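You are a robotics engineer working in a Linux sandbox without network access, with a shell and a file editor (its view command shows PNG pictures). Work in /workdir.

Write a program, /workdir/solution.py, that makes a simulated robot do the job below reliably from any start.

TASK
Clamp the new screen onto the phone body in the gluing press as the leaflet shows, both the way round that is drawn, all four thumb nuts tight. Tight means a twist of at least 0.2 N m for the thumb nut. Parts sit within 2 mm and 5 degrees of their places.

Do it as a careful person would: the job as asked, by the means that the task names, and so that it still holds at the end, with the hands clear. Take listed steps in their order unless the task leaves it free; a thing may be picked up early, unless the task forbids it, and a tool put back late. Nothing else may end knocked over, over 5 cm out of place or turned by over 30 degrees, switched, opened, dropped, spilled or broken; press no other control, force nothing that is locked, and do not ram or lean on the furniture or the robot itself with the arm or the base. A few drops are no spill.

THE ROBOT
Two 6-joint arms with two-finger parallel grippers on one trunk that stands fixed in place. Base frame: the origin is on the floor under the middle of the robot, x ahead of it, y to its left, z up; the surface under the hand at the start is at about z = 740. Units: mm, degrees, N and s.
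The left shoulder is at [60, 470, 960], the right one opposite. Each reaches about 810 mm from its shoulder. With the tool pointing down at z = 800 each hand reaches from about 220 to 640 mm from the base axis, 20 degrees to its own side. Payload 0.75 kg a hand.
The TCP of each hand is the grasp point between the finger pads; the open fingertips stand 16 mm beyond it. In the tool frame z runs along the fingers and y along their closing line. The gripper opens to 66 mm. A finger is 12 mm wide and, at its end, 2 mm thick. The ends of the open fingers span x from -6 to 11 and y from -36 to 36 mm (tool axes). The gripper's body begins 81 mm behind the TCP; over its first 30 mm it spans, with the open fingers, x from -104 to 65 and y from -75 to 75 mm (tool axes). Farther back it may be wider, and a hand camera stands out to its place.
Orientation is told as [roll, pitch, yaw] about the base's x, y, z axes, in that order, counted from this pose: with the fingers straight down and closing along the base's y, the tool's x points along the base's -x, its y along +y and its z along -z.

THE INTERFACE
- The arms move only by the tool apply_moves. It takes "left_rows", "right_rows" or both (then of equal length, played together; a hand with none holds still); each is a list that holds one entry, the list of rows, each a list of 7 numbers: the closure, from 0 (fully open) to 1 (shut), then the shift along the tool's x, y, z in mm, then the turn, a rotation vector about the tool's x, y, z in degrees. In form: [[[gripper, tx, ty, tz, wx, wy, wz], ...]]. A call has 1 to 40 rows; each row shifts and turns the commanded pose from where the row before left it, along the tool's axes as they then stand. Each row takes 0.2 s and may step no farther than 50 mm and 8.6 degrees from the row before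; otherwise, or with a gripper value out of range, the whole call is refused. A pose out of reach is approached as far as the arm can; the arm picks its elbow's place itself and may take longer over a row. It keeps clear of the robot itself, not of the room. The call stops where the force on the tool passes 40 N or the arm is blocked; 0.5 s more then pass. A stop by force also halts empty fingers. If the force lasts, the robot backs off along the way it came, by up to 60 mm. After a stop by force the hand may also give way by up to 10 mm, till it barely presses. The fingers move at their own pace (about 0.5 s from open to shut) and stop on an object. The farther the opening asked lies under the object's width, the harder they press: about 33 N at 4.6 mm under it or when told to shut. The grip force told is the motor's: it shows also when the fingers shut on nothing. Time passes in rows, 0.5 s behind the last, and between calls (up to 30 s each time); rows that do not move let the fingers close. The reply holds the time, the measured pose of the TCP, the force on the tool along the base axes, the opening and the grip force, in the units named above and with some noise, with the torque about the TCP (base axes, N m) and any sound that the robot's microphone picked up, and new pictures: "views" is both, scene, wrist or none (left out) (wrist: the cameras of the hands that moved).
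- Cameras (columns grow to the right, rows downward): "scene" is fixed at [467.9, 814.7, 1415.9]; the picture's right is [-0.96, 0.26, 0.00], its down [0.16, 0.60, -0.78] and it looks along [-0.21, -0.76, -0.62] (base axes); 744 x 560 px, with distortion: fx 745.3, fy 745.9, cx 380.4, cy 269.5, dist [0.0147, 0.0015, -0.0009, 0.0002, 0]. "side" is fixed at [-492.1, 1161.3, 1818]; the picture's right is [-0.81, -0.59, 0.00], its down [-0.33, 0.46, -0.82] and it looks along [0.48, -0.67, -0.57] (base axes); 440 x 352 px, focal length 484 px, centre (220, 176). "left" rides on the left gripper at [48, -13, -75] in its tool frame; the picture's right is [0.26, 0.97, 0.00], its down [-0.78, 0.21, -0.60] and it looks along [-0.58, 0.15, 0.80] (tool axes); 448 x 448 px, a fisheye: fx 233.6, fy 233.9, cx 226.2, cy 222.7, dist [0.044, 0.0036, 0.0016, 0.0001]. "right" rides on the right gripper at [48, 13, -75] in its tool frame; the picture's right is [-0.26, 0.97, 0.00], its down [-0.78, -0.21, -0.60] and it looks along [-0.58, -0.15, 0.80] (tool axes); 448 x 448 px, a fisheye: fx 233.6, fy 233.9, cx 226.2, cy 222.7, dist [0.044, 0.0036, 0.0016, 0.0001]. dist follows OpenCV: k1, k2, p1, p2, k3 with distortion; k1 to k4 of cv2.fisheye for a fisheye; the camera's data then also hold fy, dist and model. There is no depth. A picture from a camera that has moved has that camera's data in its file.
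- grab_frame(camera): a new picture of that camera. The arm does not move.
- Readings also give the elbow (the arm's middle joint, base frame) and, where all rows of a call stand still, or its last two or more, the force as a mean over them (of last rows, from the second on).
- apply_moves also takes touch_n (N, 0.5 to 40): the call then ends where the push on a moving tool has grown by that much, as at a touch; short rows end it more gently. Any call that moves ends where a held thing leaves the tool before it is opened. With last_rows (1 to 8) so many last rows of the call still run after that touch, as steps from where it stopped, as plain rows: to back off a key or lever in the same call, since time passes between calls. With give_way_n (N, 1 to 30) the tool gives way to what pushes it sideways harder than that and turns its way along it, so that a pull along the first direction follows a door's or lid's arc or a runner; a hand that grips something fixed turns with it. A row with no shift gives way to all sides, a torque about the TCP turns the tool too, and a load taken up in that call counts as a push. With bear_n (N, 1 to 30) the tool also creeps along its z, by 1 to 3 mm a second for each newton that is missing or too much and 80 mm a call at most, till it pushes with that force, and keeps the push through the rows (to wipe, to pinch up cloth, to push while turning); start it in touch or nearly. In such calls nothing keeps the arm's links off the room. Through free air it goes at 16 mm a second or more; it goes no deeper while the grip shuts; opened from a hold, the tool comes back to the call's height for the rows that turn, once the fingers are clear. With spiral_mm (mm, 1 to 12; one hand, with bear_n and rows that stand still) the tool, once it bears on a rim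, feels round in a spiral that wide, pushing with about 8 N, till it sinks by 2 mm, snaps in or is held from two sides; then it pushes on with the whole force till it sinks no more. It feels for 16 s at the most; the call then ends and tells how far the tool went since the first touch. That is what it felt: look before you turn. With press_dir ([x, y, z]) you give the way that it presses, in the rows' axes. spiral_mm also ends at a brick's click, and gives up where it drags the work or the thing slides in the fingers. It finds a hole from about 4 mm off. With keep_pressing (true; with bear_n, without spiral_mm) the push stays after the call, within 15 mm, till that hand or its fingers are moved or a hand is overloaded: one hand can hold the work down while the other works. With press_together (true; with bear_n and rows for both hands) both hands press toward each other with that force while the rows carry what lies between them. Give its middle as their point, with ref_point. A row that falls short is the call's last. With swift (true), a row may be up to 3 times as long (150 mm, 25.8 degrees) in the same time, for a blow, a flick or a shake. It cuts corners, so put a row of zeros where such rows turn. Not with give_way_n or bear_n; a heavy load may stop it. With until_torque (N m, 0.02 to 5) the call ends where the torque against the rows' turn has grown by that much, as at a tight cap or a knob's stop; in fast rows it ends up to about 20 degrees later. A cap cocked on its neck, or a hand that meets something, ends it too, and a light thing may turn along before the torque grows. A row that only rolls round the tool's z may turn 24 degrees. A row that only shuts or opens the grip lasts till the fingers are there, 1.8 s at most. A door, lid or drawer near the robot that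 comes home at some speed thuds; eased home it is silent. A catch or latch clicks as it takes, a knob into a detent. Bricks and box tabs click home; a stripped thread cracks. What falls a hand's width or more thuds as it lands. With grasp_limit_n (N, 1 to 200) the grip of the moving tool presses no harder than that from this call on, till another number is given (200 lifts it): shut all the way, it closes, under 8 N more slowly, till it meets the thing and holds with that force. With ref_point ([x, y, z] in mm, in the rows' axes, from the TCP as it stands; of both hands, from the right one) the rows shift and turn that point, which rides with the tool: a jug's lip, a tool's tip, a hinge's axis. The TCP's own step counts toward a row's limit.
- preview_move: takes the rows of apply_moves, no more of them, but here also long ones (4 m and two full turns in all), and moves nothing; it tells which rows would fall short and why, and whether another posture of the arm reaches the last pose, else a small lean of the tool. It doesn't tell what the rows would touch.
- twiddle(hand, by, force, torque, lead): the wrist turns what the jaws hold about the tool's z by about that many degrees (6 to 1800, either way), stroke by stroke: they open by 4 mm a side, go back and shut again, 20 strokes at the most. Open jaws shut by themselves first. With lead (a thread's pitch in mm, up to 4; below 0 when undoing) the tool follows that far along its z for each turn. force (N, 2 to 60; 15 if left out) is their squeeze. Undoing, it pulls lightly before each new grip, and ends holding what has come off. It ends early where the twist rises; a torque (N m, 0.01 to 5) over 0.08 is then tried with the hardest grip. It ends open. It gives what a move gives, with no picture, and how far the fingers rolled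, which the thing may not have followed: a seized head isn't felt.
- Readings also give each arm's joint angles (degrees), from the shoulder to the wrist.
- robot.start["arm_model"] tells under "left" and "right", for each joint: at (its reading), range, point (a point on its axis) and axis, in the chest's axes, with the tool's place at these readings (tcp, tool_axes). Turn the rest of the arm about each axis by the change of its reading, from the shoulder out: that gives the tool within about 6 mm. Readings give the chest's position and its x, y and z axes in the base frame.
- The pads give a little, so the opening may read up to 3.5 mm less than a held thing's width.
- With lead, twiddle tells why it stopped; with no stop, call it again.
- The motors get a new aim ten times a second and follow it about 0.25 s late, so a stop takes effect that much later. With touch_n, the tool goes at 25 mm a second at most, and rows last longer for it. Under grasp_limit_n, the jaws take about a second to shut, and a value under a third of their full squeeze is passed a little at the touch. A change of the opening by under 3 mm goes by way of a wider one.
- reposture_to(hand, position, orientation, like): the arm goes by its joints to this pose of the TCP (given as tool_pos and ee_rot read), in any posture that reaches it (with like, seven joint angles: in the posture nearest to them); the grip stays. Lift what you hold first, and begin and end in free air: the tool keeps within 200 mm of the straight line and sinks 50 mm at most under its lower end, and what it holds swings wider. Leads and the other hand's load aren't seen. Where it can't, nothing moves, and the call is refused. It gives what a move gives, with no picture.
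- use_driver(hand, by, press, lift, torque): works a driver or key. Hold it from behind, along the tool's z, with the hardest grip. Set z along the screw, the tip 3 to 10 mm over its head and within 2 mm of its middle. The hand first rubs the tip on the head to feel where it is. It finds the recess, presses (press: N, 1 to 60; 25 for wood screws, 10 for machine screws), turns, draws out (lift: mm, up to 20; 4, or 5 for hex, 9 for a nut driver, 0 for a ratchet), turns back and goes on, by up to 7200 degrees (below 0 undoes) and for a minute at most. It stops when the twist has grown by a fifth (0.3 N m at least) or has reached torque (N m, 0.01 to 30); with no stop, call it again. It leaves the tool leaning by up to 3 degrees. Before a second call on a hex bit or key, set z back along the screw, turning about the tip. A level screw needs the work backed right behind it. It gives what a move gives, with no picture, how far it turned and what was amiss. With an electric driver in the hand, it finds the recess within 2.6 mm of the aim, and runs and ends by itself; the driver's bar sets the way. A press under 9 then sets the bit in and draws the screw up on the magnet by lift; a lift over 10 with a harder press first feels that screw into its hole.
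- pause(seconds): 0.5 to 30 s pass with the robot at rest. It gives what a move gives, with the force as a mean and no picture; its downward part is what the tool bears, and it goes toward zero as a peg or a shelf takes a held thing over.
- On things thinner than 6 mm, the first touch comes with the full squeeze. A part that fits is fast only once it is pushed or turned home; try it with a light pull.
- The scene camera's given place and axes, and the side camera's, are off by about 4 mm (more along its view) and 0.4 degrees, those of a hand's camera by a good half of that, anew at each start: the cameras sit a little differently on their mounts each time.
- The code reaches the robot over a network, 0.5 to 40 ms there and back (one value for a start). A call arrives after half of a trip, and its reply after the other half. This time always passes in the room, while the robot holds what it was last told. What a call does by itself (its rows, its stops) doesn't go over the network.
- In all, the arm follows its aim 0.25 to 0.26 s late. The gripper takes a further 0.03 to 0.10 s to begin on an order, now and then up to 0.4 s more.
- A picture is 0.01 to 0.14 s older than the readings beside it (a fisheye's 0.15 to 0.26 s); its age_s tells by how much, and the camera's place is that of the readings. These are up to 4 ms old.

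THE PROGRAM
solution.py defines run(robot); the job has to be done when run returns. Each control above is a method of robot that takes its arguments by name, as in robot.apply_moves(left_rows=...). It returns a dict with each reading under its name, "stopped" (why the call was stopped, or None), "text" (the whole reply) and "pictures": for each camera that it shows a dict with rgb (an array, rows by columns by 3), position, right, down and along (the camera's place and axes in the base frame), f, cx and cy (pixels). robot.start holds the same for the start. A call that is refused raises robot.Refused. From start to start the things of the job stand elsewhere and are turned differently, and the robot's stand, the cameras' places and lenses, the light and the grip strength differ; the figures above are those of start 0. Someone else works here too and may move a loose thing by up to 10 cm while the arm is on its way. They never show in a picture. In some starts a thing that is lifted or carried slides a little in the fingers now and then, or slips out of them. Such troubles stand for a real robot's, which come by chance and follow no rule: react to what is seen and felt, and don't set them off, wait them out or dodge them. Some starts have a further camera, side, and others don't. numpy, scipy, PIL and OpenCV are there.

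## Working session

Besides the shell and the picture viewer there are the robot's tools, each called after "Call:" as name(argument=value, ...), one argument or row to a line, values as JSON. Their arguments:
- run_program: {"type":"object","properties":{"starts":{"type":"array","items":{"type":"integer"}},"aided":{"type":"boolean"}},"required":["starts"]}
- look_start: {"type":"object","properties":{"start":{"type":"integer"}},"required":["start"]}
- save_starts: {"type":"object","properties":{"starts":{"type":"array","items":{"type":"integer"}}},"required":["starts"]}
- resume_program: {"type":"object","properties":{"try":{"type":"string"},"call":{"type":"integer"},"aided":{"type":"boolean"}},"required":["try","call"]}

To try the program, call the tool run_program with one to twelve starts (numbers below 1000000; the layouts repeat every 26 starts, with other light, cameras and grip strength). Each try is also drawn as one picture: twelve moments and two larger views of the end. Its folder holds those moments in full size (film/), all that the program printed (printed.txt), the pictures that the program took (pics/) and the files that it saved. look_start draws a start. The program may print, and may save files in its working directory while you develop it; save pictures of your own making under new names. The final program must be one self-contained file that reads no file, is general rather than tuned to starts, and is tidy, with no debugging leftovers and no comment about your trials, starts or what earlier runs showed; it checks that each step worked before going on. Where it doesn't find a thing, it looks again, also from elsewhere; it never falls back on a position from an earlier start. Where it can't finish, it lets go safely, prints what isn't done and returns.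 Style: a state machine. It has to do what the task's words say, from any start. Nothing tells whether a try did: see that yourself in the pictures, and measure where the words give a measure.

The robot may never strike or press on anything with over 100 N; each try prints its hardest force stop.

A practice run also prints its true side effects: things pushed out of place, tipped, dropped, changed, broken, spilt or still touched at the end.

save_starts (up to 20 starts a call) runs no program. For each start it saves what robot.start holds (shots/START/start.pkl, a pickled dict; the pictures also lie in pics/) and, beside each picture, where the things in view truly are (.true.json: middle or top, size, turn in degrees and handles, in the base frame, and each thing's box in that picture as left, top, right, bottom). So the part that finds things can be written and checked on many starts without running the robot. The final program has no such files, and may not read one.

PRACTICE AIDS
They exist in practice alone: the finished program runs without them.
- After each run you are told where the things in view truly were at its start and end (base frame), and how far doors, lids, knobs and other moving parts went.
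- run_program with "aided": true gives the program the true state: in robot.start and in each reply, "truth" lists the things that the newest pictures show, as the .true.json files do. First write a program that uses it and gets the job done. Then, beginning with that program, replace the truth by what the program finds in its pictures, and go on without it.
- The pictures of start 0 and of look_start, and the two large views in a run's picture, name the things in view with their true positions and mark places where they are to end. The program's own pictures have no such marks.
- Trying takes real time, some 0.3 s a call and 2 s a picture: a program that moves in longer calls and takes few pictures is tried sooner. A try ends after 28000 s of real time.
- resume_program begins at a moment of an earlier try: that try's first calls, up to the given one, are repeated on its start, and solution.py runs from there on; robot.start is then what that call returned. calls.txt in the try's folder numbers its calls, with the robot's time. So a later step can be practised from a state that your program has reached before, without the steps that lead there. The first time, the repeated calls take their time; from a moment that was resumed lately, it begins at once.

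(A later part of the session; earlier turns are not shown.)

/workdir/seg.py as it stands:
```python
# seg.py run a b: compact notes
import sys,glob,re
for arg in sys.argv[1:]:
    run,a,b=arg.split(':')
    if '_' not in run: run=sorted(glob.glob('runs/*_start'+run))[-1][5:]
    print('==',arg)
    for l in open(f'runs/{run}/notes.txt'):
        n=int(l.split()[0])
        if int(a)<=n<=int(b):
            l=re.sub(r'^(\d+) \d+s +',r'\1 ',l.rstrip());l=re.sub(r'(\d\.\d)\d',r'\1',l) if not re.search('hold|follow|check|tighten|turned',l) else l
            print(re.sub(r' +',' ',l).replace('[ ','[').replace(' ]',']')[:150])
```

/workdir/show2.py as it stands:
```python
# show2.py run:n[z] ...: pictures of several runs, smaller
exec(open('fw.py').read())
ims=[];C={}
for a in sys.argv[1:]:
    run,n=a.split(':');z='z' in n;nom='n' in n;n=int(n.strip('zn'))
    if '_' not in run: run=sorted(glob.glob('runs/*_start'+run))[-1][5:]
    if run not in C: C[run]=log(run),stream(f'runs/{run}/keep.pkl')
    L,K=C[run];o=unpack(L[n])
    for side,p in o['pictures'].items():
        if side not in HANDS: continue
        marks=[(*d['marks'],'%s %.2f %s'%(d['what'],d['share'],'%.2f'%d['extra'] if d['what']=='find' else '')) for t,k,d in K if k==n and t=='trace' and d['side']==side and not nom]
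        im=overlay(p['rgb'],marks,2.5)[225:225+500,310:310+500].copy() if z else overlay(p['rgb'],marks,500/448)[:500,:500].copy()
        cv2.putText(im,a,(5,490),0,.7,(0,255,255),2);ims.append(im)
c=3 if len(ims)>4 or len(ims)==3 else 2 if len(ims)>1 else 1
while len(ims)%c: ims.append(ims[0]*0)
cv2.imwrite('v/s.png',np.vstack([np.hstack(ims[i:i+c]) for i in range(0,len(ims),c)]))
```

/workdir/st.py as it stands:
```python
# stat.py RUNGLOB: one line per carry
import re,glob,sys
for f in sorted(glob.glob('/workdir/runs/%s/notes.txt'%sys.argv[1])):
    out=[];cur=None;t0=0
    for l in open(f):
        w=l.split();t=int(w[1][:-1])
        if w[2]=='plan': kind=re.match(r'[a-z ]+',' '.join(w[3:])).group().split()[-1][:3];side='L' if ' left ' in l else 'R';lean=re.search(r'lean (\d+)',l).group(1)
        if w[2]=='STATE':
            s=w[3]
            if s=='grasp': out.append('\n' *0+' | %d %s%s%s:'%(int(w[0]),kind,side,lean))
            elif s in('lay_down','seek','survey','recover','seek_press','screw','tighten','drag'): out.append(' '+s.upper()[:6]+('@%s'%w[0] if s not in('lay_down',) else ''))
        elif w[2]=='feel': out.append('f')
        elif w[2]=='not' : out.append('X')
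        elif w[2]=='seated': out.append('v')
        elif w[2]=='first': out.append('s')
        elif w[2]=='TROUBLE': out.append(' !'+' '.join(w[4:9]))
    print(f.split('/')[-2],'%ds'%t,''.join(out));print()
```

```bash
cd /workdir && python st.py '019_start1[14]' | cut -c200-900; python st.py '019_start19' | cut -c200-1200; python seg.py 11:304:381 | grep -v 'STATE\|aim\|follow' | cut -c1-130 | tail -50
```

```text
0: !right arm was stopped: stopped RECOVE@296 SEEK@300 | 304 wasR0:v | 330 wasR14:v SURVEY@353 SURVEY@362 SURVEY@371 SURVEY@380

VE@189 SEEK@193 | 195 bodL39:v | 214 scrL33:XXXv | 251 padL33:Xv | 273 plaL45:v | 301 wasR7:v | 326 wasR21:v | 350 wasR0: LAY_DO | 369 wasL21:fffv SEEK@418 | 423 wasR0: LAY_DO | 442 wasL14:v SURVEY@471 SURVEY@479 SURVEY@488 SURVEY@497

 | 124 bloR0: LAY_DO | 143 bloL0:v | 166 padL0: !silicone pad is not where RECOVE@167 | 170 padL0:v | 193 bodL0:v | 216 scrL0:v | 236 padL7:Xv | 265 plaL0:v | 290 wasR7:fv | 317 wasR14: LAY_DO | 336 wasL0:v | 363 wasR14:v | 385 wasL27:ffffv | 430 nutR7:sv SCREW@454 | 500 nutL27:sv SCREW@521 | 564 nutR0: LAY_DO | 583 nutL0:sv SCREW@605 | 649 nutR27:sv SEEK@672 SURVEY@675 SURVEY@684 SURVEY@693 SEEK@704 SURVEY@706

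== 11:304:381
304 found off by [0.1 1.0 1.4] lean 0
304 plan washer [281.6 -159.2 753.6] right cost 0.0 lean 0 width 20 place [92. -34.3]
308 lower: left 6.6 pushed 0.0 [-2.0 -1.3]
309 lower: left 3.1 pushed 0.0 [-1.4 -1.1]
310 lower: left 2.7 pushed 2.3 [-1.3 -1.1]
311 lower: left -0.2 pushed 0.0 [-0.6 0.1]
312 gripped 17.9 [-0.6 0.1 0.8 -0.0 0.1 -0.4]
313 hold washer 0.88 43 [0.99 3.97 1.29 -0.36 0.19 -0.]
313 overhang 2.6
314 hold washer 0.78 38 [-0.08 -0.06 0.11 0.12 0.61 0.02]
315 hold washer 0.78 38 [0.01 0.03 -0.06 0.2 -0.3 0.]
318 lower: left 8.5 pushed 0.0 [-0.5 -0.2]
319 lower: left 4.3 pushed 0.0 [-0.7 -0.0]
320 lower: left 1.3 pushed 0.0 [-0.0 0.2]
321 lower: left -1.9 pushed 0.0 [0.5 0.4]
321 lower: left 5.0 pushed 0.0 [0.5 0.4]
322 lower: left 2.4 pushed 0.0 [0.4 0.3]
323 lower: left 2.3 pushed 1.9 [0.3 0.2]
324 lower: left 2.3 pushed 4.9 [0.3 0.3]
325 lower: left 2.2 pushed 8.9 [0.3 0.2]
326 hold washer 0.57 28 [0.15 -0.02 0.1 -0.16 0.95 -0.02]
326 washer at [0.5 -0.5 3.1] 1.1 False
326 seated [0.4 0.6 -3.1 -0.2 -1.1 0.5]
329 check washer 0.75 27 [0.24 -0.56 0.53 0.49 0.2 0.]
329 plan washer [484.5 -161.7 752.4] right cost 1.5 lean 14 width 20 place [92. 34.3]
330 found off by [-5.4 1.0 2.0] lean 0
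330 plan washer [479.1 -160.7 754.4] right cost 1.5 lean 14 width 20 place [92. 34.3]
335 lower: left 6.9 pushed 0.0 [-2.5 -0.4]
336 lower: left 5.3 pushed 2.4 [-2.0 0.0]
337 lower: left 0.1 pushed 0.0 [0.1 1.9]
338 gripped 18.0 [0.1 1.9 0.5 -0.0 0.2 -0.2]
339 hold washer 0.86 42 [3.12 0.62 2.1 -1.56 1.37 -0.29]
339 overhang 4.5
340 hold washer 0.82 40 [0.03 -0.02 -0.12 0.25 -0.22 0.04]
341 hold washer 0.90 44 [0.1 0.01 -0.07 0.66 0.14 0.19]
345 lower: left 7.7 pushed 0.0 [-0.9 -0.8]
346 lower: left -1.2 pushed 0.0 [0.8 1.0]
346 lower: left 4.4 pushed 0.0 [0.8 1.0]
347 lower: left 2.6 pushed 1.9 [0.5 0.8]
348 lower: left 2.5 pushed 4.8 [0.5 0.8]
349 lower: left 2.3 pushed 8.6 [0.3 0.7]
350 hold washer 0.59 29 [0.35 0.01 0.28 0.65 0.5 0.2]
350 washer at [0.7 -0.5 4.7] 1.3 False
350 seated [0.4 0.7 -4.7 0.2 -1.3 -0.2]
353 check washer 0.64 18 [0.05 -0.21 0.93 0.14 0.24 -0.]
362 loose [('b nut', [437.0, -206.0, 744.0], 1.7), ('b nut', [400.0, -254.0, 741.0], 1.7), ('b nut', [589.0, -221.0, 741.0], 1.7),
371 loose [('b nut', [589.0, -222.0, 741.0], 1.7), ('b nut', [400.0, -256.0, 741.0], 1.7), ('b nut', [440.0, -210.0, 741.0], 1.7),
380 loose [('b nut', [402.0, -254.0, 741.0], 1.7), ('b nut', [439.0, -205.0, 741.0], 1.7), ('b nut', [590.0, -220.0, 741.0], 1.6),
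```

```bash
cd /workdir && cat src/h_plan.py
```

```text
# ---------------------------------------------------------------- choosing grasps and ways

NEVER = 1000.0
NOTCH = 7.5 * DEG
LEANS = np.array([0] + [sign * lean for lean in (7, 14, 21, 27, 33, 39, 45, 57, 69) for sign in (1, -1)]) * DEG
STEEP = 50 * DEG    # a grasp that leans more suits only a nut that lies on its side


def slab(xs, ys, zs, gap=9):
    axes = [np.linspace(lo, hi, int((hi - lo) / gap) + 2) for lo, hi in (xs, ys)]
    return np.array(list(itertools.product(*axes, zs)))


def wireframe(pieces, gap):
    """Points along all the edges of convex pieces."""
    return np.vstack([Shape([piece], gap, 0).edges.point for piece in pieces] + list(pieces))


FINGER = np.vstack([wireframe(FINGER_PIECES[:1], 5), wireframe(FINGER_PIECES[1:], 12)])
PALM = np.vstack([slab((-22, 22), (-75, 75), (-78,)), slab((-104, 0), (-28, 28), (-81,)), slab((0, 68), (-32, 32), (-72,)),
                  slab((-125, 70), (-30, 30), (-125,), 30), slab((-22, 22), (-75, 75), (-105,), 25),
                  ring(55, -160, 12), ring(55, -200, 12)])


def hand_points(opening):
    return np.vstack([(FINGER + (0, opening / 2, 0)) * (1, s, 1) for s in (1, -1)] + [PALM])


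def gape(width):
    """How far the fingers open round a thing of this width."""
    return min(width + 13, WIDE)


def clearance(heights, poses, points):
    """For each pose, the least height of these points over the map."""
    p = points @ poses[:, :3, :3].transpose(0, 2, 1) + poses[:, None, :3, 3]
    spots = cells(p)
    return (p[..., 2] - heights[spots[..., 1], spots[..., 0]]).min(1)


@functools.lru_cache(None)
def grasps(kind):
    """The tool's pose in the thing's frame for each grip and lean, and the widths."""
    low, high = kind.band
    poses = []
    for (x, y, yaw, *_), lean in itertools.product(kind.grips, LEANS):
        depth = ((high - low) / 2 - (1 if kind is WASHER else 5) * abs(np.sin(lean))) / np.cos(lean) if abs(lean) < STEEP else 5
        R = rz(yaw * DEG) @ ry(lean) @ DOWN
        poses.append(pose(R, (x, y, (low + high) / 2) - R @ (TIP - (1.5 * (kind is NUT), 0, depth))))
    return np.array(poses), np.repeat([grip[3] for grip in kind.grips], len(LEANS))


class Planner:
    """Judges tool poses against the arms' reach, a map of heights, and the poses where an arm came to grief."""

    def __init__(self, world, heights, mishaps):
        self.world, self.mishaps = world, mishaps
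        self.tight, self.roomy = grown(heights, 1), grown(heights, 4)

    def cost(self, side, poses, widths, floor):
        """What speaks against each of these tool poses: lean, wrist roll, stretch and lack of room."""
        cost = np.full(len(poses), np.inf)
        q = joints(side, poses) - self.world.error[side][:6]
        far = stretch(side, poses)
        able = ((far < REACH) & (np.abs(q[:, 3:] - (0, 65 * DEG, 0)) < np.array([100, 53, 165]) * DEG).all(1)
                & (np.abs(poses[:, 2, 2]) > np.cos(STEEP)) & ((poses[:, 2, :3] @ PALM.T).min(1) + poses[:, 2, 3] > TABLE))
        for width in np.unique(widths[able]):
            k = np.flatnonzero(able & (widths == width))
            points = hand_points(gape(width))
            tight, roomy = (clearance(np.where(h > floor + 1, h, 0), poses[k], points) for h in (self.tight, self.roomy))
            cost[k] = np.where(tight < 1, np.inf, (lean_of(poses[k]) / (20 * DEG)) ** 2 + (q[k, 5] / (200 * DEG)) ** 2
                               + np.clip((far[k] - REACH + 12) / 12, 0, 1) ** 2 + 1.5 * np.clip(1 - roomy / 10, 0, 1))
        for T in self.mishaps[side]:
            cost += 2 * ((np.hypot(*(poses[:, :2, 3] - T[:2, 3]).T) < 25) & (np.abs(poses[:, :3, :3] - T[:3, :3]).max((1, 2)) < 0.35))
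        return cost + np.clip((q[:, 2] - 128 * DEG) / (5 * DEG), 0, None) + np.clip(25 - q[:, 4] / DEG, 0, None) / 2

    def floor(self, kind, T):
        """The height of what a thing at T rests on."""
        low, (column, row) = carry(T, kind.corners)[:, 2].min(), cells(T[:3, 3])
        return self.tight[row, column] if low < self.tight[row, column] < low + 8 else low

    def reaches(self, kind, T):
        """The cost of the tool's pose in each grasp of a thing at T, for each arm."""
        poses, widths = grasps(kind)
        return np.array([self.cost(side, T @ poses, widths, self.floor(kind, T)) for side in HANDS])

    def takes(self, kind, T):
        """The cost of each grasp for picking up a thing at T."""
        steep = np.where(np.abs(LEANS) < STEEP, 0, 3 if kind is NUT else np.inf)
        return self.reaches(kind, T) + np.add.outer([grip[4] for grip in kind.grips], steep).ravel()

    def puts(self, kind, T):
        """The cost of each grasp for setting a thing down at T, turned as suits best."""
        if kind.period:
            return np.min([self.reaches(kind, T @ A) for A in kind.alike()], axis=0)
        costs = self.reaches(kind, T).reshape(2, -1, len(LEANS))
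        cramped = 8 / np.maximum(np.isfinite(costs).sum(1), 1) * (kind is NUT)
        return np.tile(costs.min(1) + cramped, len(kind.grips))

    def best_hold(self, side, kind, T, hold, width):
        """The tool pose that sets a held thing down at T, and its cost."""
        poses = np.array([T @ A @ inv(hold) for A in kind.alike()])
        cost = self.cost(side, poses, np.full(len(poses), width), self.floor(kind, T))
        return poses[cost.argmin()], cost.min()

    def stroke(self, side, T, hold):
        """The longest run of tool poses that turns a nut at T clockwise, each a notch on from the last."""
        poses = np.array([T @ pose(rz(-a)) @ inv(hold) for a in np.arange(0, 2 * np.pi - 0.01, NOTCH)])
        able = np.isfinite(self.cost(side, poses, np.full(len(poses), NUT_WIDTH), TABLE + 47))
        able, poses = (np.roll(v, -joints(side, poses)[:, 5].argmin(), 0) for v in (able, poses))
        runs = [list(run) for ok, run in itertools.groupby(range(len(poses)), able.__getitem__) if ok]
        return poses[max(runs, key=len, default=[])]

    def best_stroke(self, T, at_work):
        """The arm and hold that turn a nut at T farthest for their lean, and that stroke; the arm at work is preferred."""
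        holds = [inv(grasp) for grasp in grasps(NUT)[0][:(np.abs(LEANS) < STEEP).sum()]]
        return max(((side, hold, self.stroke(side, T, hold)) for side in HANDS for hold in holds),
                   key=lambda way: (len(way[2]) - 1) * (1.2 if way[0] == at_work else 1) / (1 + (lean_of(way[1]) / (25 * DEG)) ** 2))

    def route(self, side, start, goal, points):
        """Poses that lead up, across and down to the goal with these points of the tool in the clear."""
        for z in np.arange(min(start[2, 3], goal[2, 3]), 1000, 6):
            a, b = (within_reach(side, shifted(T, max(0, z - T[2, 3]) * UP), REACH + 3) for T in (start, goal))
            if clearance(self.roomy, np.array([a, *way(side, a, b, 24)]), points).min() > 12:
                break
        return [T for T, end in ((a, start), (b, goal)) if T[2, 3] > end[2, 3] + 1] + [goal]
```

```bash
cd /workdir && python seg.py 11:279:303 14:369:425 | grep -v 'aim\|follow\|lower\|find' | cut -c1-130 ; python seg.py 11:296:302 | grep find | head -20; python show2.py 11:295 11:300 11:301 11:302 14:414z 14:418z
```

```text
== 11:279:303
279 found off by [-5.5 1.2 1.3] lean 0
279 plan washer [412.5 -160.4 753.4] right cost 0.0 lean 0 width 20 place [92. -34.3]
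279 STATE grasp
286 gripped 18.0 [0.3 1.2 0.7 0.2 -0.4 0.1]
287 hold washer 0.76 39 [4.05 1.07 2.28 6.63 0.33 -0.04]
287 overhang 4.4
287 STATE insert
288 hold washer 0.84 43 [-0.12 0.21 0.31 2.75 -0.57 0.11]
289 hold washer 0.86 44 [-0.05 0.08 0.09 0.77 0.09 -0.]
296 stopped stopped in row 2 (right hand): the held thing left the tool; the commanded pose is now the measured one
296 TROUBLE the right arm was stopped: stopped in row 2 (right hand): the held thing left the tool; the commanded pose is now the 
296 STATE recover
300 STATE seek
303 STATE choose
303 plan washer [281.5 -160.3 752.2] right cost 0.0 lean 0 width 20 place [92. -34.3]
303 STATE approach
== 14:369:425
369 found off by [-0.3 1.9 0.9] lean 0
369 plan washer [421.9 -35.4 741.7] left cost 3.3 lean 21 width 20 place [-92. 34.3]
369 STATE grasp
376 gripped 18.0 [-1.1 0.0 -1.5 0.4 0.1 -0.2]
377 hold washer 0.91 43 [0.22 -1.86 0.52 1.8 0.48 0.01]
377 overhang 1.0
377 STATE insert
378 hold washer 0.79 37 [-0.05 -0.24 -0.2 0.36 -0.95 0.43]
379 hold washer 0.83 39 [0.03 -0.02 -0.02 0.03 0.11 -0.04]
386 feel [-1.5 0.3 -4.5 -0.1 0.3 1.1]
387 feel [-4.0 1.1 -4.3 0.1 1.2 0.8]
388 feel [1.5 -1.0 3.5 0.6 -1.0 0.2]
394 hold washer 0.57 27 [0.33 -0.65 0.01 4.22 1.81 -0.34]
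394 washer at [0.4 0.0 1.3] 4.5 False
394 seated [-0.0 0.4 -1.3 -1.4 -4.2 0.4]
397 STATE check
397 check washer 0.44 15 [-0.07 -0.15 -2.64 0.11 -0.1 -0.]
417 check washer 0.48 16 [-0.06 -0.11 -2.11 0.12 -0.08 -0.]
418 check washer 0.65 17 [0.38 -0.17 0.27 0.14 0. 0.]
418 STATE seek
421 STATE choose
421 plan washer [446.8 -212.7 752.2] right cost 7.5 lean 0 width 20 spot [421.4 -38.4]
421 STATE approach
423 found off by [1.0 1.8 2.4] lean 0
423 plan washer [447.8 -210.9 754.6] right cost 7.5 lean 0 width 20 spot [421.4 -38.4]
423 STATE grasp
```

View /workdir/v/s.png

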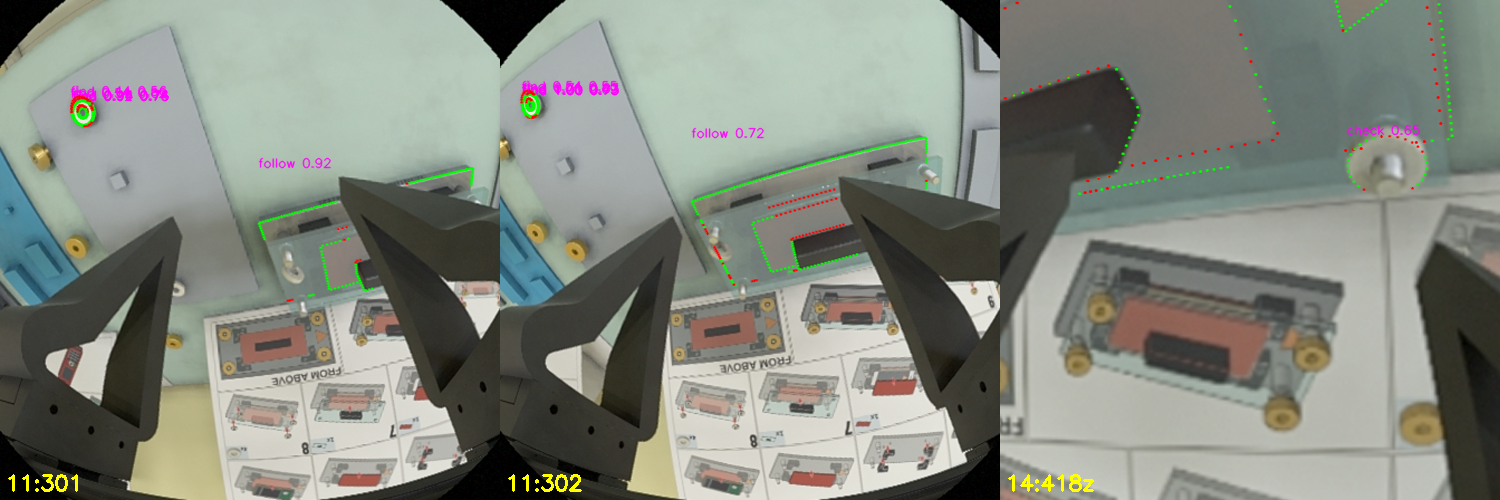

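```bash
cd /workdir && python seg.py 11:288:296 19:660:707 | cut -c1-150 | grep -v 'find\|follow'; python show2.py 11:301zn 11:302n 19:670z 19:671z 19:672z 19:673
```

```text
== 11:288:296
288 hold washer 0.84 43 [-0.12 0.21 0.31 2.75 -0.57 0.11]
289 hold washer 0.86 44 [-0.05 0.08 0.09 0.77 0.09 -0.]
289 aim 0 [3.1 -0.1 0. 0.3 -1.3 -0.3] height 8.2
290 aim 1 [2.0 0.6 0. 0.4 -0.9 -0.0] height 8.2
291 aim 2 [-0.0 -0.7 0. -0.1 -0.5 -0.0] height 6.9
291 lower: left 10.9 pushed 0.0 [-1.5 -2.1]
292 lower: left 10.8 pushed 3.9 [-3.1 -0.8]
293 lower: left 9.0 pushed 6.1 [-3.2 -1.0]
294 lower: left 4.2 pushed 0.0 [-1.2 1.4]
295 lower: left 2.3 pushed 1.7 [-1.4 1.6]
296 stopped stopped in row 2 (right hand): the held thing left the tool; the commanded pose is now the measured one
296 TROUBLE the right arm was stopped: stopped in row 2 (right hand): the held thing left the tool; the commanded pose is now the measured one
296 STATE recover
== 19:660:707
660 hold thumb nut 0.96 52 [-0.3 -0.1 0.2 -0.15 -0.03 0.05]
660 aim 0 [1.3 1.3 0. 0.2 -0.5 -0.0] height 9.0
661 aim 1 [1.2 0.8 0. 0.3 -0.4 -0.2] height 6.9
662 aim 2 [0.2 -0.7 0. 0.0 0.0 -0.0] height 6.9
662 lower: left 11.9 pushed 0.0 [-1.4 -1.3]
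663 lower: left 7.4 pushed 0.0 [-1.1 -0.5]
664 lower: left 7.5 pushed 4.0 [-1.3 -0.8]
665 lower: left 7.3 pushed 7.9 [-1.4 -1.1]
666 first stroke 16 [-4.3 0.7 -2.1] -0.0
667 pulled up 3.9 24.1
667 seated [-2.1 0.8 -13.7 -0.5 -0.6 112.]
670 STATE check
670 check thumb nut 0.04 3 [-0.02 0.04 0.79 -0.03 -0.06 0.]
671 check thumb nut 0.00 0 [-0. 0.03 1.64 -0.07 -0. 0.]
672 check thumb nut 0.08 6 [-0.11 0.18 4.03 -0.13 -0.12 -0.]
672 STATE seek
675 STATE choose
675 STATE survey
684 loose []
684 STATE choose
684 STATE survey
693 loose []
693 STATE choose
693 STATE survey
702 loose [('b nut', [537.0, 163.0, 743.0], 1.4)]
702 STATE choose
702 plan thumb nut [536.6 163.2 743.0] left cost 13.3 lean 7 width 26 spot [277.6 133.4]
702 STATE approach
704 STATE seek
706 STATE choose
706 plan thumb nut [536.6 25.9 741.] left cost 1000.0 lean 0 width 26 place [92. 34.3]
706 STATE survey
706 STATE finish
```

View /workdir/v/s.png

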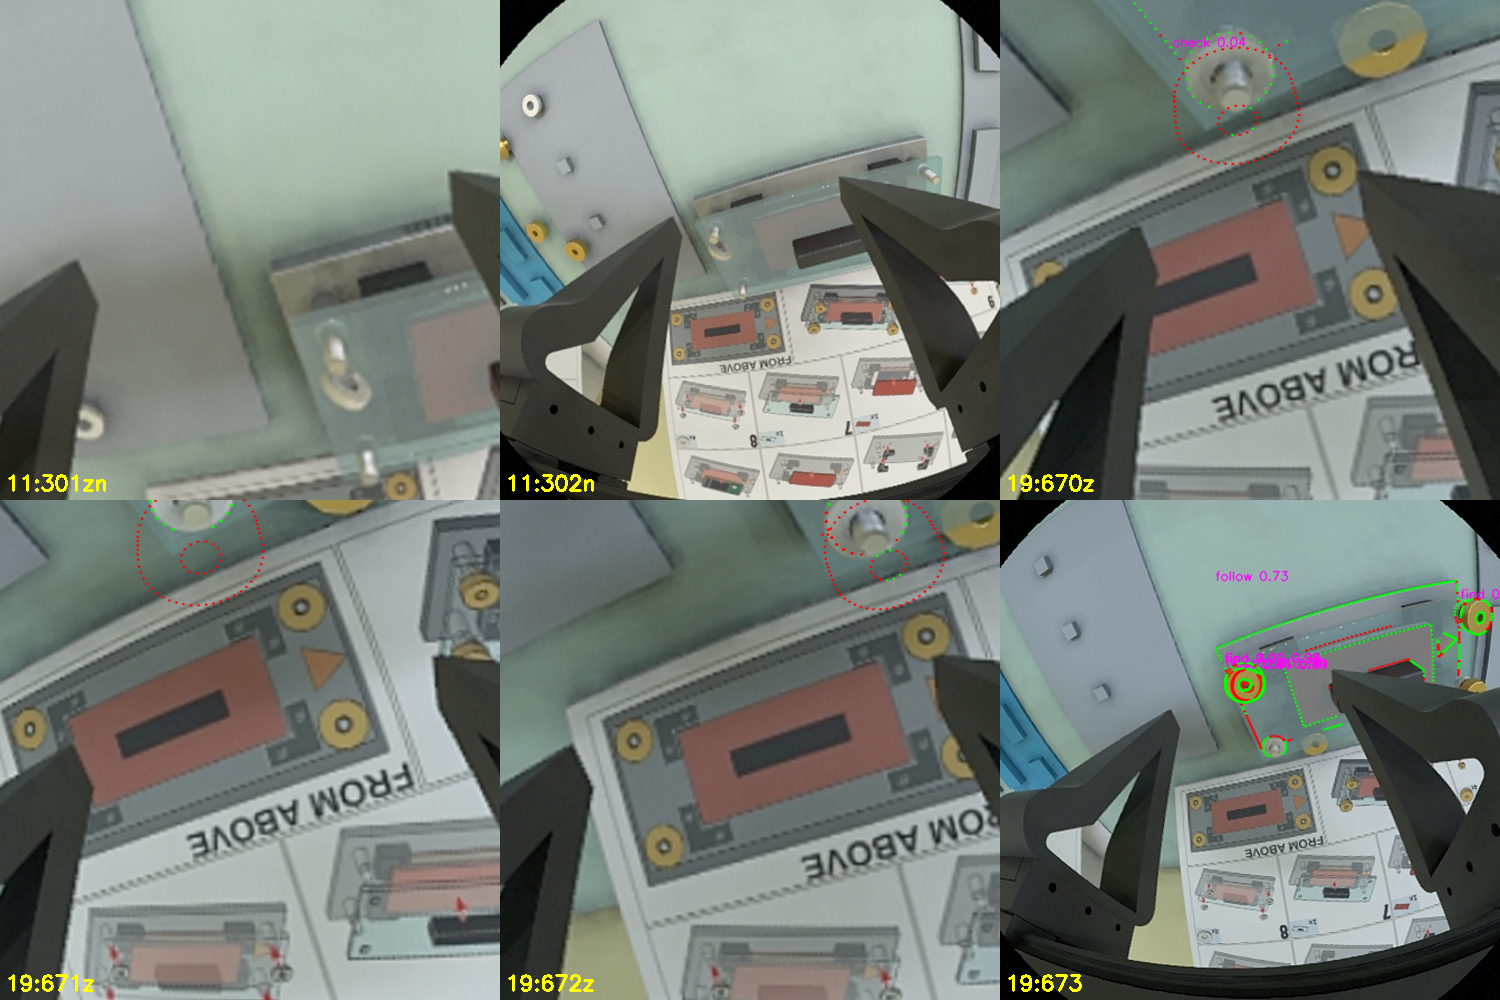

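```bash
cd /workdir && cat src/g_arm.py
```

```text
# ---------------------------------------------------------------- moving an arm

def way(side, start, goal, n):
    """Poses on the straight way, easing in and out; the wrist rolls within its range."""
    roll = joints(side, start)[5], joints(side, goal)[5]
    for k in range(1, n + 1):
        s = k / n
        s = 0.3 * s + 0.7 * s * s * (3 - 2 * s)
        T = pose(turn_onto(start[:3, 2], unit(start[:3, 2] * (1 - s) + goal[:3, 2] * s)) @ start[:3, :3],
                 start[:3, 3] * (1 - s) + goal[:3, 3] * s)
        T = within_reach(side, T, REACH + 5)
        yield T @ pose(rz(roll[0] * (1 - s) + roll[1] * s - joints(side, T)[5]))


class Arm:
    """One arm.  Its joints sag and stick, so each command is led by what the joint has been seen to lag."""
    SAG = np.array([0.0, -1.1, -0.3, 0.0, -0.1, 0.0]) * DEG
    STICK = np.array([0.16, 0.75, 0.35, 0.08, 0.08, 0.08]) * DEG
    CAUTION = np.array([0.5, 0.0, 4.0, 0.3, 0.3, 0.05]) / DEG

    def __init__(self, robot, side, world):
        self.robot, self.side, self.world = robot, side, world
        self.sag, self.stick = self.SAG, self.STICK.copy()
        self.closure = 0.0
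        self.take(robot.start)
        self.command, self.in_step = self.read, False

    @property
    def tool(self):
        return self.world.true(self.side, self.read)

    @property
    def twist(self):
        """The torque (N m) against a clockwise roll of the tool."""
        return -np.dot(self.reply[self.side + "_moment"], self.read[:3, 2])

    def take(self, reply):
        self.reply = reply
        self.read = read_pose(self.side, reply)
        self.opening = reply[self.side + "_opening"]
        self.world.travel(self.side, self.read)

    def get_in_step(self):
        """In free air, make the commanded pose known again."""
        if not self.in_step:
            rpy = Rotation.from_matrix(self.command[:3, :3] @ DOWN).as_euler("xyz", degrees=True)
            with contextlib.suppress(self.robot.Refused):
                self.take(self.robot.reposture_to(hand=self.side, position=self.command[:3, 3].tolist(),
                                                  orientation=rpy.tolist(), like=self.reply[self.side + "_joint angles"]))
                self.in_step = True

    def send(self, poses, look=False, **options):
        """Command these poses in turn; tells whether a torque, or the grip slipping under it, ended the move."""
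        rows, last, scale = [], self.command, 3 if options.get("swift") else 1
        for T in poses:
            step = motion_of(inv(last) @ T)
            n = int(max(np.linalg.norm(step[:3]) / 48, np.linalg.norm(step[3:]) / (8.4 * DEG)) / scale) + 1
            for k in range(1, n + 1):
                here = last @ motion(step * k / n)
                move = motion_of(inv(rows[-1][0] if rows else last) @ here)
                rows.append((here, [self.closure, *move[:3].tolist(), *(move[3:] / DEG).tolist()]))
            last = T
        for first in range(0, len(rows), 40):
            batch = rows[first:first + 40]
            views = "wrist" if look and first + 40 >= len(rows) else "none"
            try:
                self.take(self.robot.apply_moves(**{self.side + "_rows": [[row for _, row in batch]]}, views=views, **options))
            except self.robot.Refused as refusal:
                raise Trouble(f"a move of the {self.side} arm was refused: {refusal}") from None
            self.command, stopped = batch[-1][0], self.reply["stopped"]
            if stopped or "out of reach" in self.reply["text"]:
                self.command, self.in_step = self.resting(), False
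                note("   stopped", stopped or [l for l in self.reply["text"].split("\n") if "out of reach" in l])  # DEV
                if stopped and "until_torque" in options and ("torque grew" in stopped or "left the tool" in stopped):
                    return True
                raise Trouble(f"the {self.side} arm was stopped: {stopped or 'out of reach'}")
        return False

    def resting(self):
        """The command under which the arm stays where it is."""
        return forward(self.side, joints(self.side, self.read) + self.sag)[0]

    def lag(self):
        return joints(self.side, self.command) - joints(self.side, self.read)

    def trace(self, poses, look=False, free=True, **options):
        """Pass through these poses, one a row; free tells that they end out of touch."""
        side = self.side
        first, lead = joints(side, self.read), self.lag()
        anchor, heading, commands = first.copy(), np.zeros(6), []
        for T in poses:
            q = self.world.reading(side, T)
            moved = np.abs(q - anchor) > 0.15 * DEG
            heading[moved], anchor[moved] = np.sign(q - anchor)[moved], q[moved]
            lead = np.where(heading == 0, np.clip(lead, self.sag - self.stick, self.sag + self.stick),
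                            self.sag + heading * self.stick)
            commands.append(forward(side, q + lead)[0])
        ended = self.send(commands + commands[-1:] * look, look, **options)
        if free and self.in_step:
            off = self.lag() - self.sag
            slid = (np.abs(q - first) > 1.2 * DEG) & (heading == np.sign(q - first))
            error = off - np.where(slid, heading * self.stick, np.clip(off, -self.stick, self.stick))
            error = np.clip(error, -DEG, DEG)
            self.sag = np.clip(self.sag + 0.4 * error, self.SAG - 2 * DEG, self.SAG + 2 * DEG)
            self.stick[1] = np.clip(self.stick[1] + 0.25 * error[1] * heading[1] * slid[1], 0.5 * DEG, 1.1 * DEG)
        return ended

    def move(self, *goals, speed=220.0, look=False, free=True):
        """Go by these poses at no more than speed (mm/s)."""
        start, poses = self.tool, []
        for goal in goals:
            swing = np.linalg.norm(turn_vector(start[:3, :3].T @ goal[:3, :3]))
            swing = max(swing, np.abs(joints(self.side, goal) - joints(self.side, start))[5])
            n = int(1.35 * max(np.linalg.norm(goal[:3, 3] - start[:3, 3]) / (0.2 * speed), swing / (8 * DEG))) + 1
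            poses += way(self.side, start, goal, n)
            start = goal
        self.trace(poses, look, free)

    def rise(self, height, **options):
        self.move(within_reach(self.side, shifted(self.tool, height * UP), REACH + 3), speed=80, **options)

    def miss(self, goal, point):
        """The shift of a point of the tool and the turn (mm, degrees; the room's axes) that are left to the goal."""
        tool = self.tool
        return np.r_[carry(goal, point) - carry(tool, point), turn_vector(goal[:3, :3] @ tool[:3, :3].T) / DEG]

    def leverage(self, point):
        """How each joint shifts a point of the tool and turns the tool, in the units of miss."""
        R, J = self.tool[:3, :3], forward(self.side, joints(self.side, self.read))[1]
        return np.vstack([R @ (J[:3] + np.cross(J[3:].T, point).T), R @ J[3:] / DEG])

    def step_joints(self, step):
        """Turn the joints by these small angles; those with none keep their command."""
        q, old = joints(self.side, self.read), joints(self.side, self.command)
        sliding = q + step + self.sag + np.sign(step) * (self.stick - 0.05 * DEG)
        new = np.where(step > 0, np.maximum(old + 0.7 * step, sliding), np.minimum(old + 0.7 * step, sliding))
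        new = np.where(step == 0, old, new)
        self.send([forward(self.side, (old + new) / 2)[0], forward(self.side, new)[0]])

    def aim(self, goal, point, across, lean=2.0, yaw=1.0, least=-np.inf, tries=4):
        """Correct till the shoulder alone, lowering the tool, would bring the point within these bounds of the goal.

        It ends early with less than the least height left.  Gives the miss as a multiple of the bounds.
        """
        bounds = np.array([across, across, 0.1, lean, lean, yaw])
        for attempt in range(tries + 1):
            J, miss = self.leverage(point), self.miss(goal, point)
            left = (miss - J[:, 1] * miss[2] / J[2, 1]) / bounds
            worst = max(np.hypot(*left[:2]), np.hypot(*left[3:5]), abs(left[5]))
            note("   aim", attempt, left * bounds, "height %.1f" % -miss[2])  # DEV
            if worst <= 1 or attempt == tries or -miss[2] < least:
                return worst
            J = J / bounds[:, None]
            step = np.linalg.lstsq(np.vstack([J, np.diag(self.CAUTION)]), np.r_[miss / bounds, np.zeros(6)], rcond=None)[0]
            step[np.linalg.norm(J[[0, 1, 3, 4, 5]], axis=0) * np.abs(step) < 0.25] = 0
            step[1] = 0
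            self.step_joints(step * (0.7 if attempt else 0.9))

    def lower(self, goal, point, slack=0.7, push=7.0):
        """Lower the point to the goal's height by the shoulder; tells whether it got there before being held up.

        It is held up when the command has gone on by push (mm) without it.
        """
        pushed, left = 0.0, -self.miss(goal, point)[2]
        for _ in range(12):
            note("   lower: left %.1f pushed %.1f" % (left, pushed), self.miss(goal, point)[:2])  # DEV
            if left <= slack or pushed >= push:
                break
            step = np.clip(0.85 * left, 2.0 + pushed / 2, 4.0)
            self.step_joints(np.array([0, -step / self.leverage(point)[2, 1], 0, 0, 0, 0]))
            sank = left + self.miss(goal, point)[2]
            left, pushed = left - sank, 0.0 if sank > 0.6 * step else pushed + step - sank
        return left <= slack

    def feel(self, goal, point, slack):
        """While bearing down, circle the point ever wider round the goal till it sinks; tells whether it did."""
        J, start = self.leverage(point)[[0, 1, 5], 3:], self.miss(goal, point)
        centre = np.r_[joints(self.side, self.command)[:3], (joints(self.side, self.read) + self.sag)[3:]]
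        command = lambda *off: forward(self.side, centre + np.r_[0, 0, 0, np.linalg.solve(J, start[[0, 1, 5]] + off)])[0]
        for rows in np.arange(40).reshape(4, 10):
            self.send([command((1.5 + k / 8) * np.cos(k), (1.5 + k / 8) * np.sin(k), 1.3 * np.sin(0.57 * k)) for k in rows])
            height = self.miss(goal, point)[2]
            note("   feel", self.miss(goal, point))  # DEV
            if height > min(start[2] + 2.0, -slack):
                break
        self.send([command(0, 0, 0)])
        return self.miss(goal, point)[2] > min(start[2] + 1.5, -slack)

    def relax(self):
        """Stop pushing, so that the hand stays where it is when it lets go."""
        self.send([self.resting()])

    def jaws(self, opening, squeeze=200.0):
        """Open or shut to this width, pressing no harder than squeeze (N)."""
        self.closure = float(np.clip(1 - opening / WIDE, 0, 1))
        self.send([self.command], grasp_limit_n=squeeze)

    def view(self):
        """The hand camera's picture of the present moment."""
        if self.side not in self.reply["pictures"]:
            self.take({**self.reply, "pictures": self.robot.grab_frame(camera=self.side)["pictures"]})
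        return View(self.side, self.reply)
```

```bash
cd /workdir && python seg.py 10:12:44 10:185:192 22:125:156 | grep -v 'aim\|lower\|STATE\|feel' | cut -c1-150 | head -70; python show2.py 10:187 10:188 10:38z 22:131 22:136 22:137
```

```text
== 10:12:44
12 found off by [0.1 3.9 -3.9] lean 0
12 plan corner block [401.8 -298.4 738.0] right cost 0.7 lean 0 width 29 place [63.4 -29.4]
13 follow corner block 0.91 171 [-0.33 -0.71 -0.29 0.37 0.05 -0.04]
19 gripped 28.6 [1.3 0.4 -0.2 -0.2 -0. -0.2]
20 hold corner block 0.90 110 [-0.36 -0.63 0.35 -0.28 -0.03 -0.2]
20 overhang -3.6
21 hold corner block 0.92 112 [-0.01 0.14 -0.02 1.34 0.04 -0.07]
21 follow press 0.91 174 [-0.71 -0.47 -0.88 -0.03 0.14 -0.02]
22 hold corner block 0.79 96 [-0. 0.07 0.07 0.29 0.03 -0.08]
22 follow press 0.82 146 [-0.19 -0.19 0.12 0.01 0.01 0.02]
34 seated [0.8 -0.6 0.3 0.0 -0.2 0.1]
37 follow press 0.93 225 [-0.06 0.09 0.27 0.07 -0.04 -0.01]
37 check corner block 0.95 168 [0.72 -0.48 -0.79 0.97 0.34 -0.04]
37 plan corner block [493.7 -130.8 742.] right cost 4.7 lean 14 width 29 place [63.4 29.4]
39 follow press 1.00 134 [0.89 -0.93 -1.3 -0.22 -0.28 0.1]
39 plan corner block [463.8 -521.0 743.3] right cost 3.1 lean 21 width 29 place [63.4 29.4]
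41 follow press 0.00 0 [0. 0. 0. 0. 0. 0.]
42 follow press 0.00 0 [0. 0. 0. 0. 0. 0.]
43 follow press 0.00 0 [0. 0. 0. 0. 0. 0.]
43 plan corner block [501.5 -121.1 742.] right cost 6.6 lean 7 width 13 spot [337.3 79.6]
44 found off by [-2.1 0.5 0.7] lean 17
44 plan corner block [499.4 -120.5 742.7] right cost 6.6 lean 33 width 13 place [-63.4 -29.4]
== 10:185:192
185 follow press 0.63 352 [-0.53 -0.21 0.26 0.15 0.08 0.01]
185 check silicone pad 0.73 109 [0.01 -0.57 -0.82 0.28 -0.06 0.03]
185 plan phone body [498.5 180.8 751.8] left cost 5.0 lean 14 width 58 place [0. 0.]
188 follow press 0.97 189 [-0.21 -0.95 -0.13 -0.15 -0.05 0.05]
188 plan phone body [496.4 183.9 755.8] left cost 4.8 lean 14 width 58 place [0. 0.]
190 follow press 0.90 164 [-0.11 -0.06 0.28 -0.09 -0.12 0.1]
190 plan phone body [496.7 184.4 755.5] left cost 4.9 lean 14 width 58 place [0. 0.]
192 follow press 0.91 175 [-0.3 -0.04 0.09 -0.05 -0.04 0.01]
192 plan phone body [496.9 184.4 754.9] left cost 4.9 lean 14 width 58 place [0. 0.]
== 22:125:156
126 seated [0.7 0.4 -0.5 -0.3 -0.0 0.2]
129 follow press 0.91 320 [0.07 -0.19 1.09 -0. -0.11 -0.21]
129 check corner block 0.96 171 [0.17 0.63 -0.39 0.26 -0.5 0.1]
129 plan corner block [644.4 -205.7 742.] left cost 1000.0 lean 0 width 29 place [63.4 29.4]
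130 follow press 0.94 494 [0.36 -0.7 0.43 -0.21 -0.23 0.1]
131 follow press 0.96 456 [0.22 -0.6 0.32 -0.02 -0.07 -0.04]
132 follow press 0.98 224 [-0.4 -0.76 -0.41 -0.07 0.02 0.03]
133 follow press 0.98 442 [1.26 1.09 0.36 0.05 -0.1 0.01]
135 follow press 0.88 451 [-0.03 -0.89 0.34 -0.23 0.11 0.26]
136 follow press 0.96 88 [-0.98 -0.89 0.2 -0.07 0.14 0.09]
137 follow press 0.98 137 [0.87 1.96 -0.52 0.1 -0.17 -0.09]
137 loose [('block', [643.0, -206.0, 742.0], 1.5), ('e pad', [281.0, 326.0, 751.0], 1.7), ('e pad', [436.0, 336.0, 751.0], 1.6), (' body', [439.0, 243
137 plan corner block [642.5 -206.0 742.] left cost 1000.0 lean 0 width 29 place [63.4 29.4]
139 follow press 0.95 501 [0.17 -0.19 0.01 -0.06 -0.19 -0.]
140 follow press 0.95 342 [-0.59 -0.38 -0.5 -0.09 0.05 0.06]
141 follow press 0.99 263 [0.32 -0.73 1.01 0.02 -0.17 -0.1]
142 follow press 0.98 258 [-0.25 0.14 -0.27 0.01 0.04 0.]
144 follow press 0.88 475 [-1.49 -0.09 0.79 0.02 0.21 0.1]
145 follow press 0.91 240 [1.63 -2.15 -0.72 -0.23 -0.02 0.]
146 follow press 0.99 165 [0.71 1.95 -0.59 0.16 -0.16 -0.1]
146 loose [('block', [642.0, -206.0, 742.0], 1.6), ('e pad', [281.0, 325.0, 752.0], 1.8), ('e pad', [435.0, 335.0, 751.0], 1.6), (' body', [439.0, 242
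146 plan corner block [642.0 -205.5 742.] left cost 1000.0 lean 0 width 29 place [63.4 29.4]
148 follow press 0.94 419 [0.11 -0.47 0.53 -0.14 -0.14 0.21]
149 follow press 0.95 458 [0.18 -0.89 0.29 -0.03 0.01 -0.06]
150 follow press 0.95 201 [-0.1 -0.48 -0.37 -0.05 0.07 -0.09]
151 follow press 0.96 466 [0.74 0.89 0.06 0.06 -0.07 0.05]
153 follow press 0.90 431 [-0.64 -0.6 0.41 -0.04 0.18 0.19]
154 follow press 0.96 22 [-0.01 -0.19 -0.23 -0.03 -0.02 0.02]
155 follow press 0.97 104 [0.45 0.81 0.15 0.14 -0.04 -0.04]
155 loose [('block', [643.0, -204.0, 742.0], 1.5), ('e pad', [436.0, 335.0, 750.0], 1.6), ('e pad', [282.0, 334.0, 749.0], 1.6), (' body', [440.0, 243
155 plan corner block [643.1 -203.8 742.] left cost 1000.0 lean 0 width 29 place [63.4 29.4]
```

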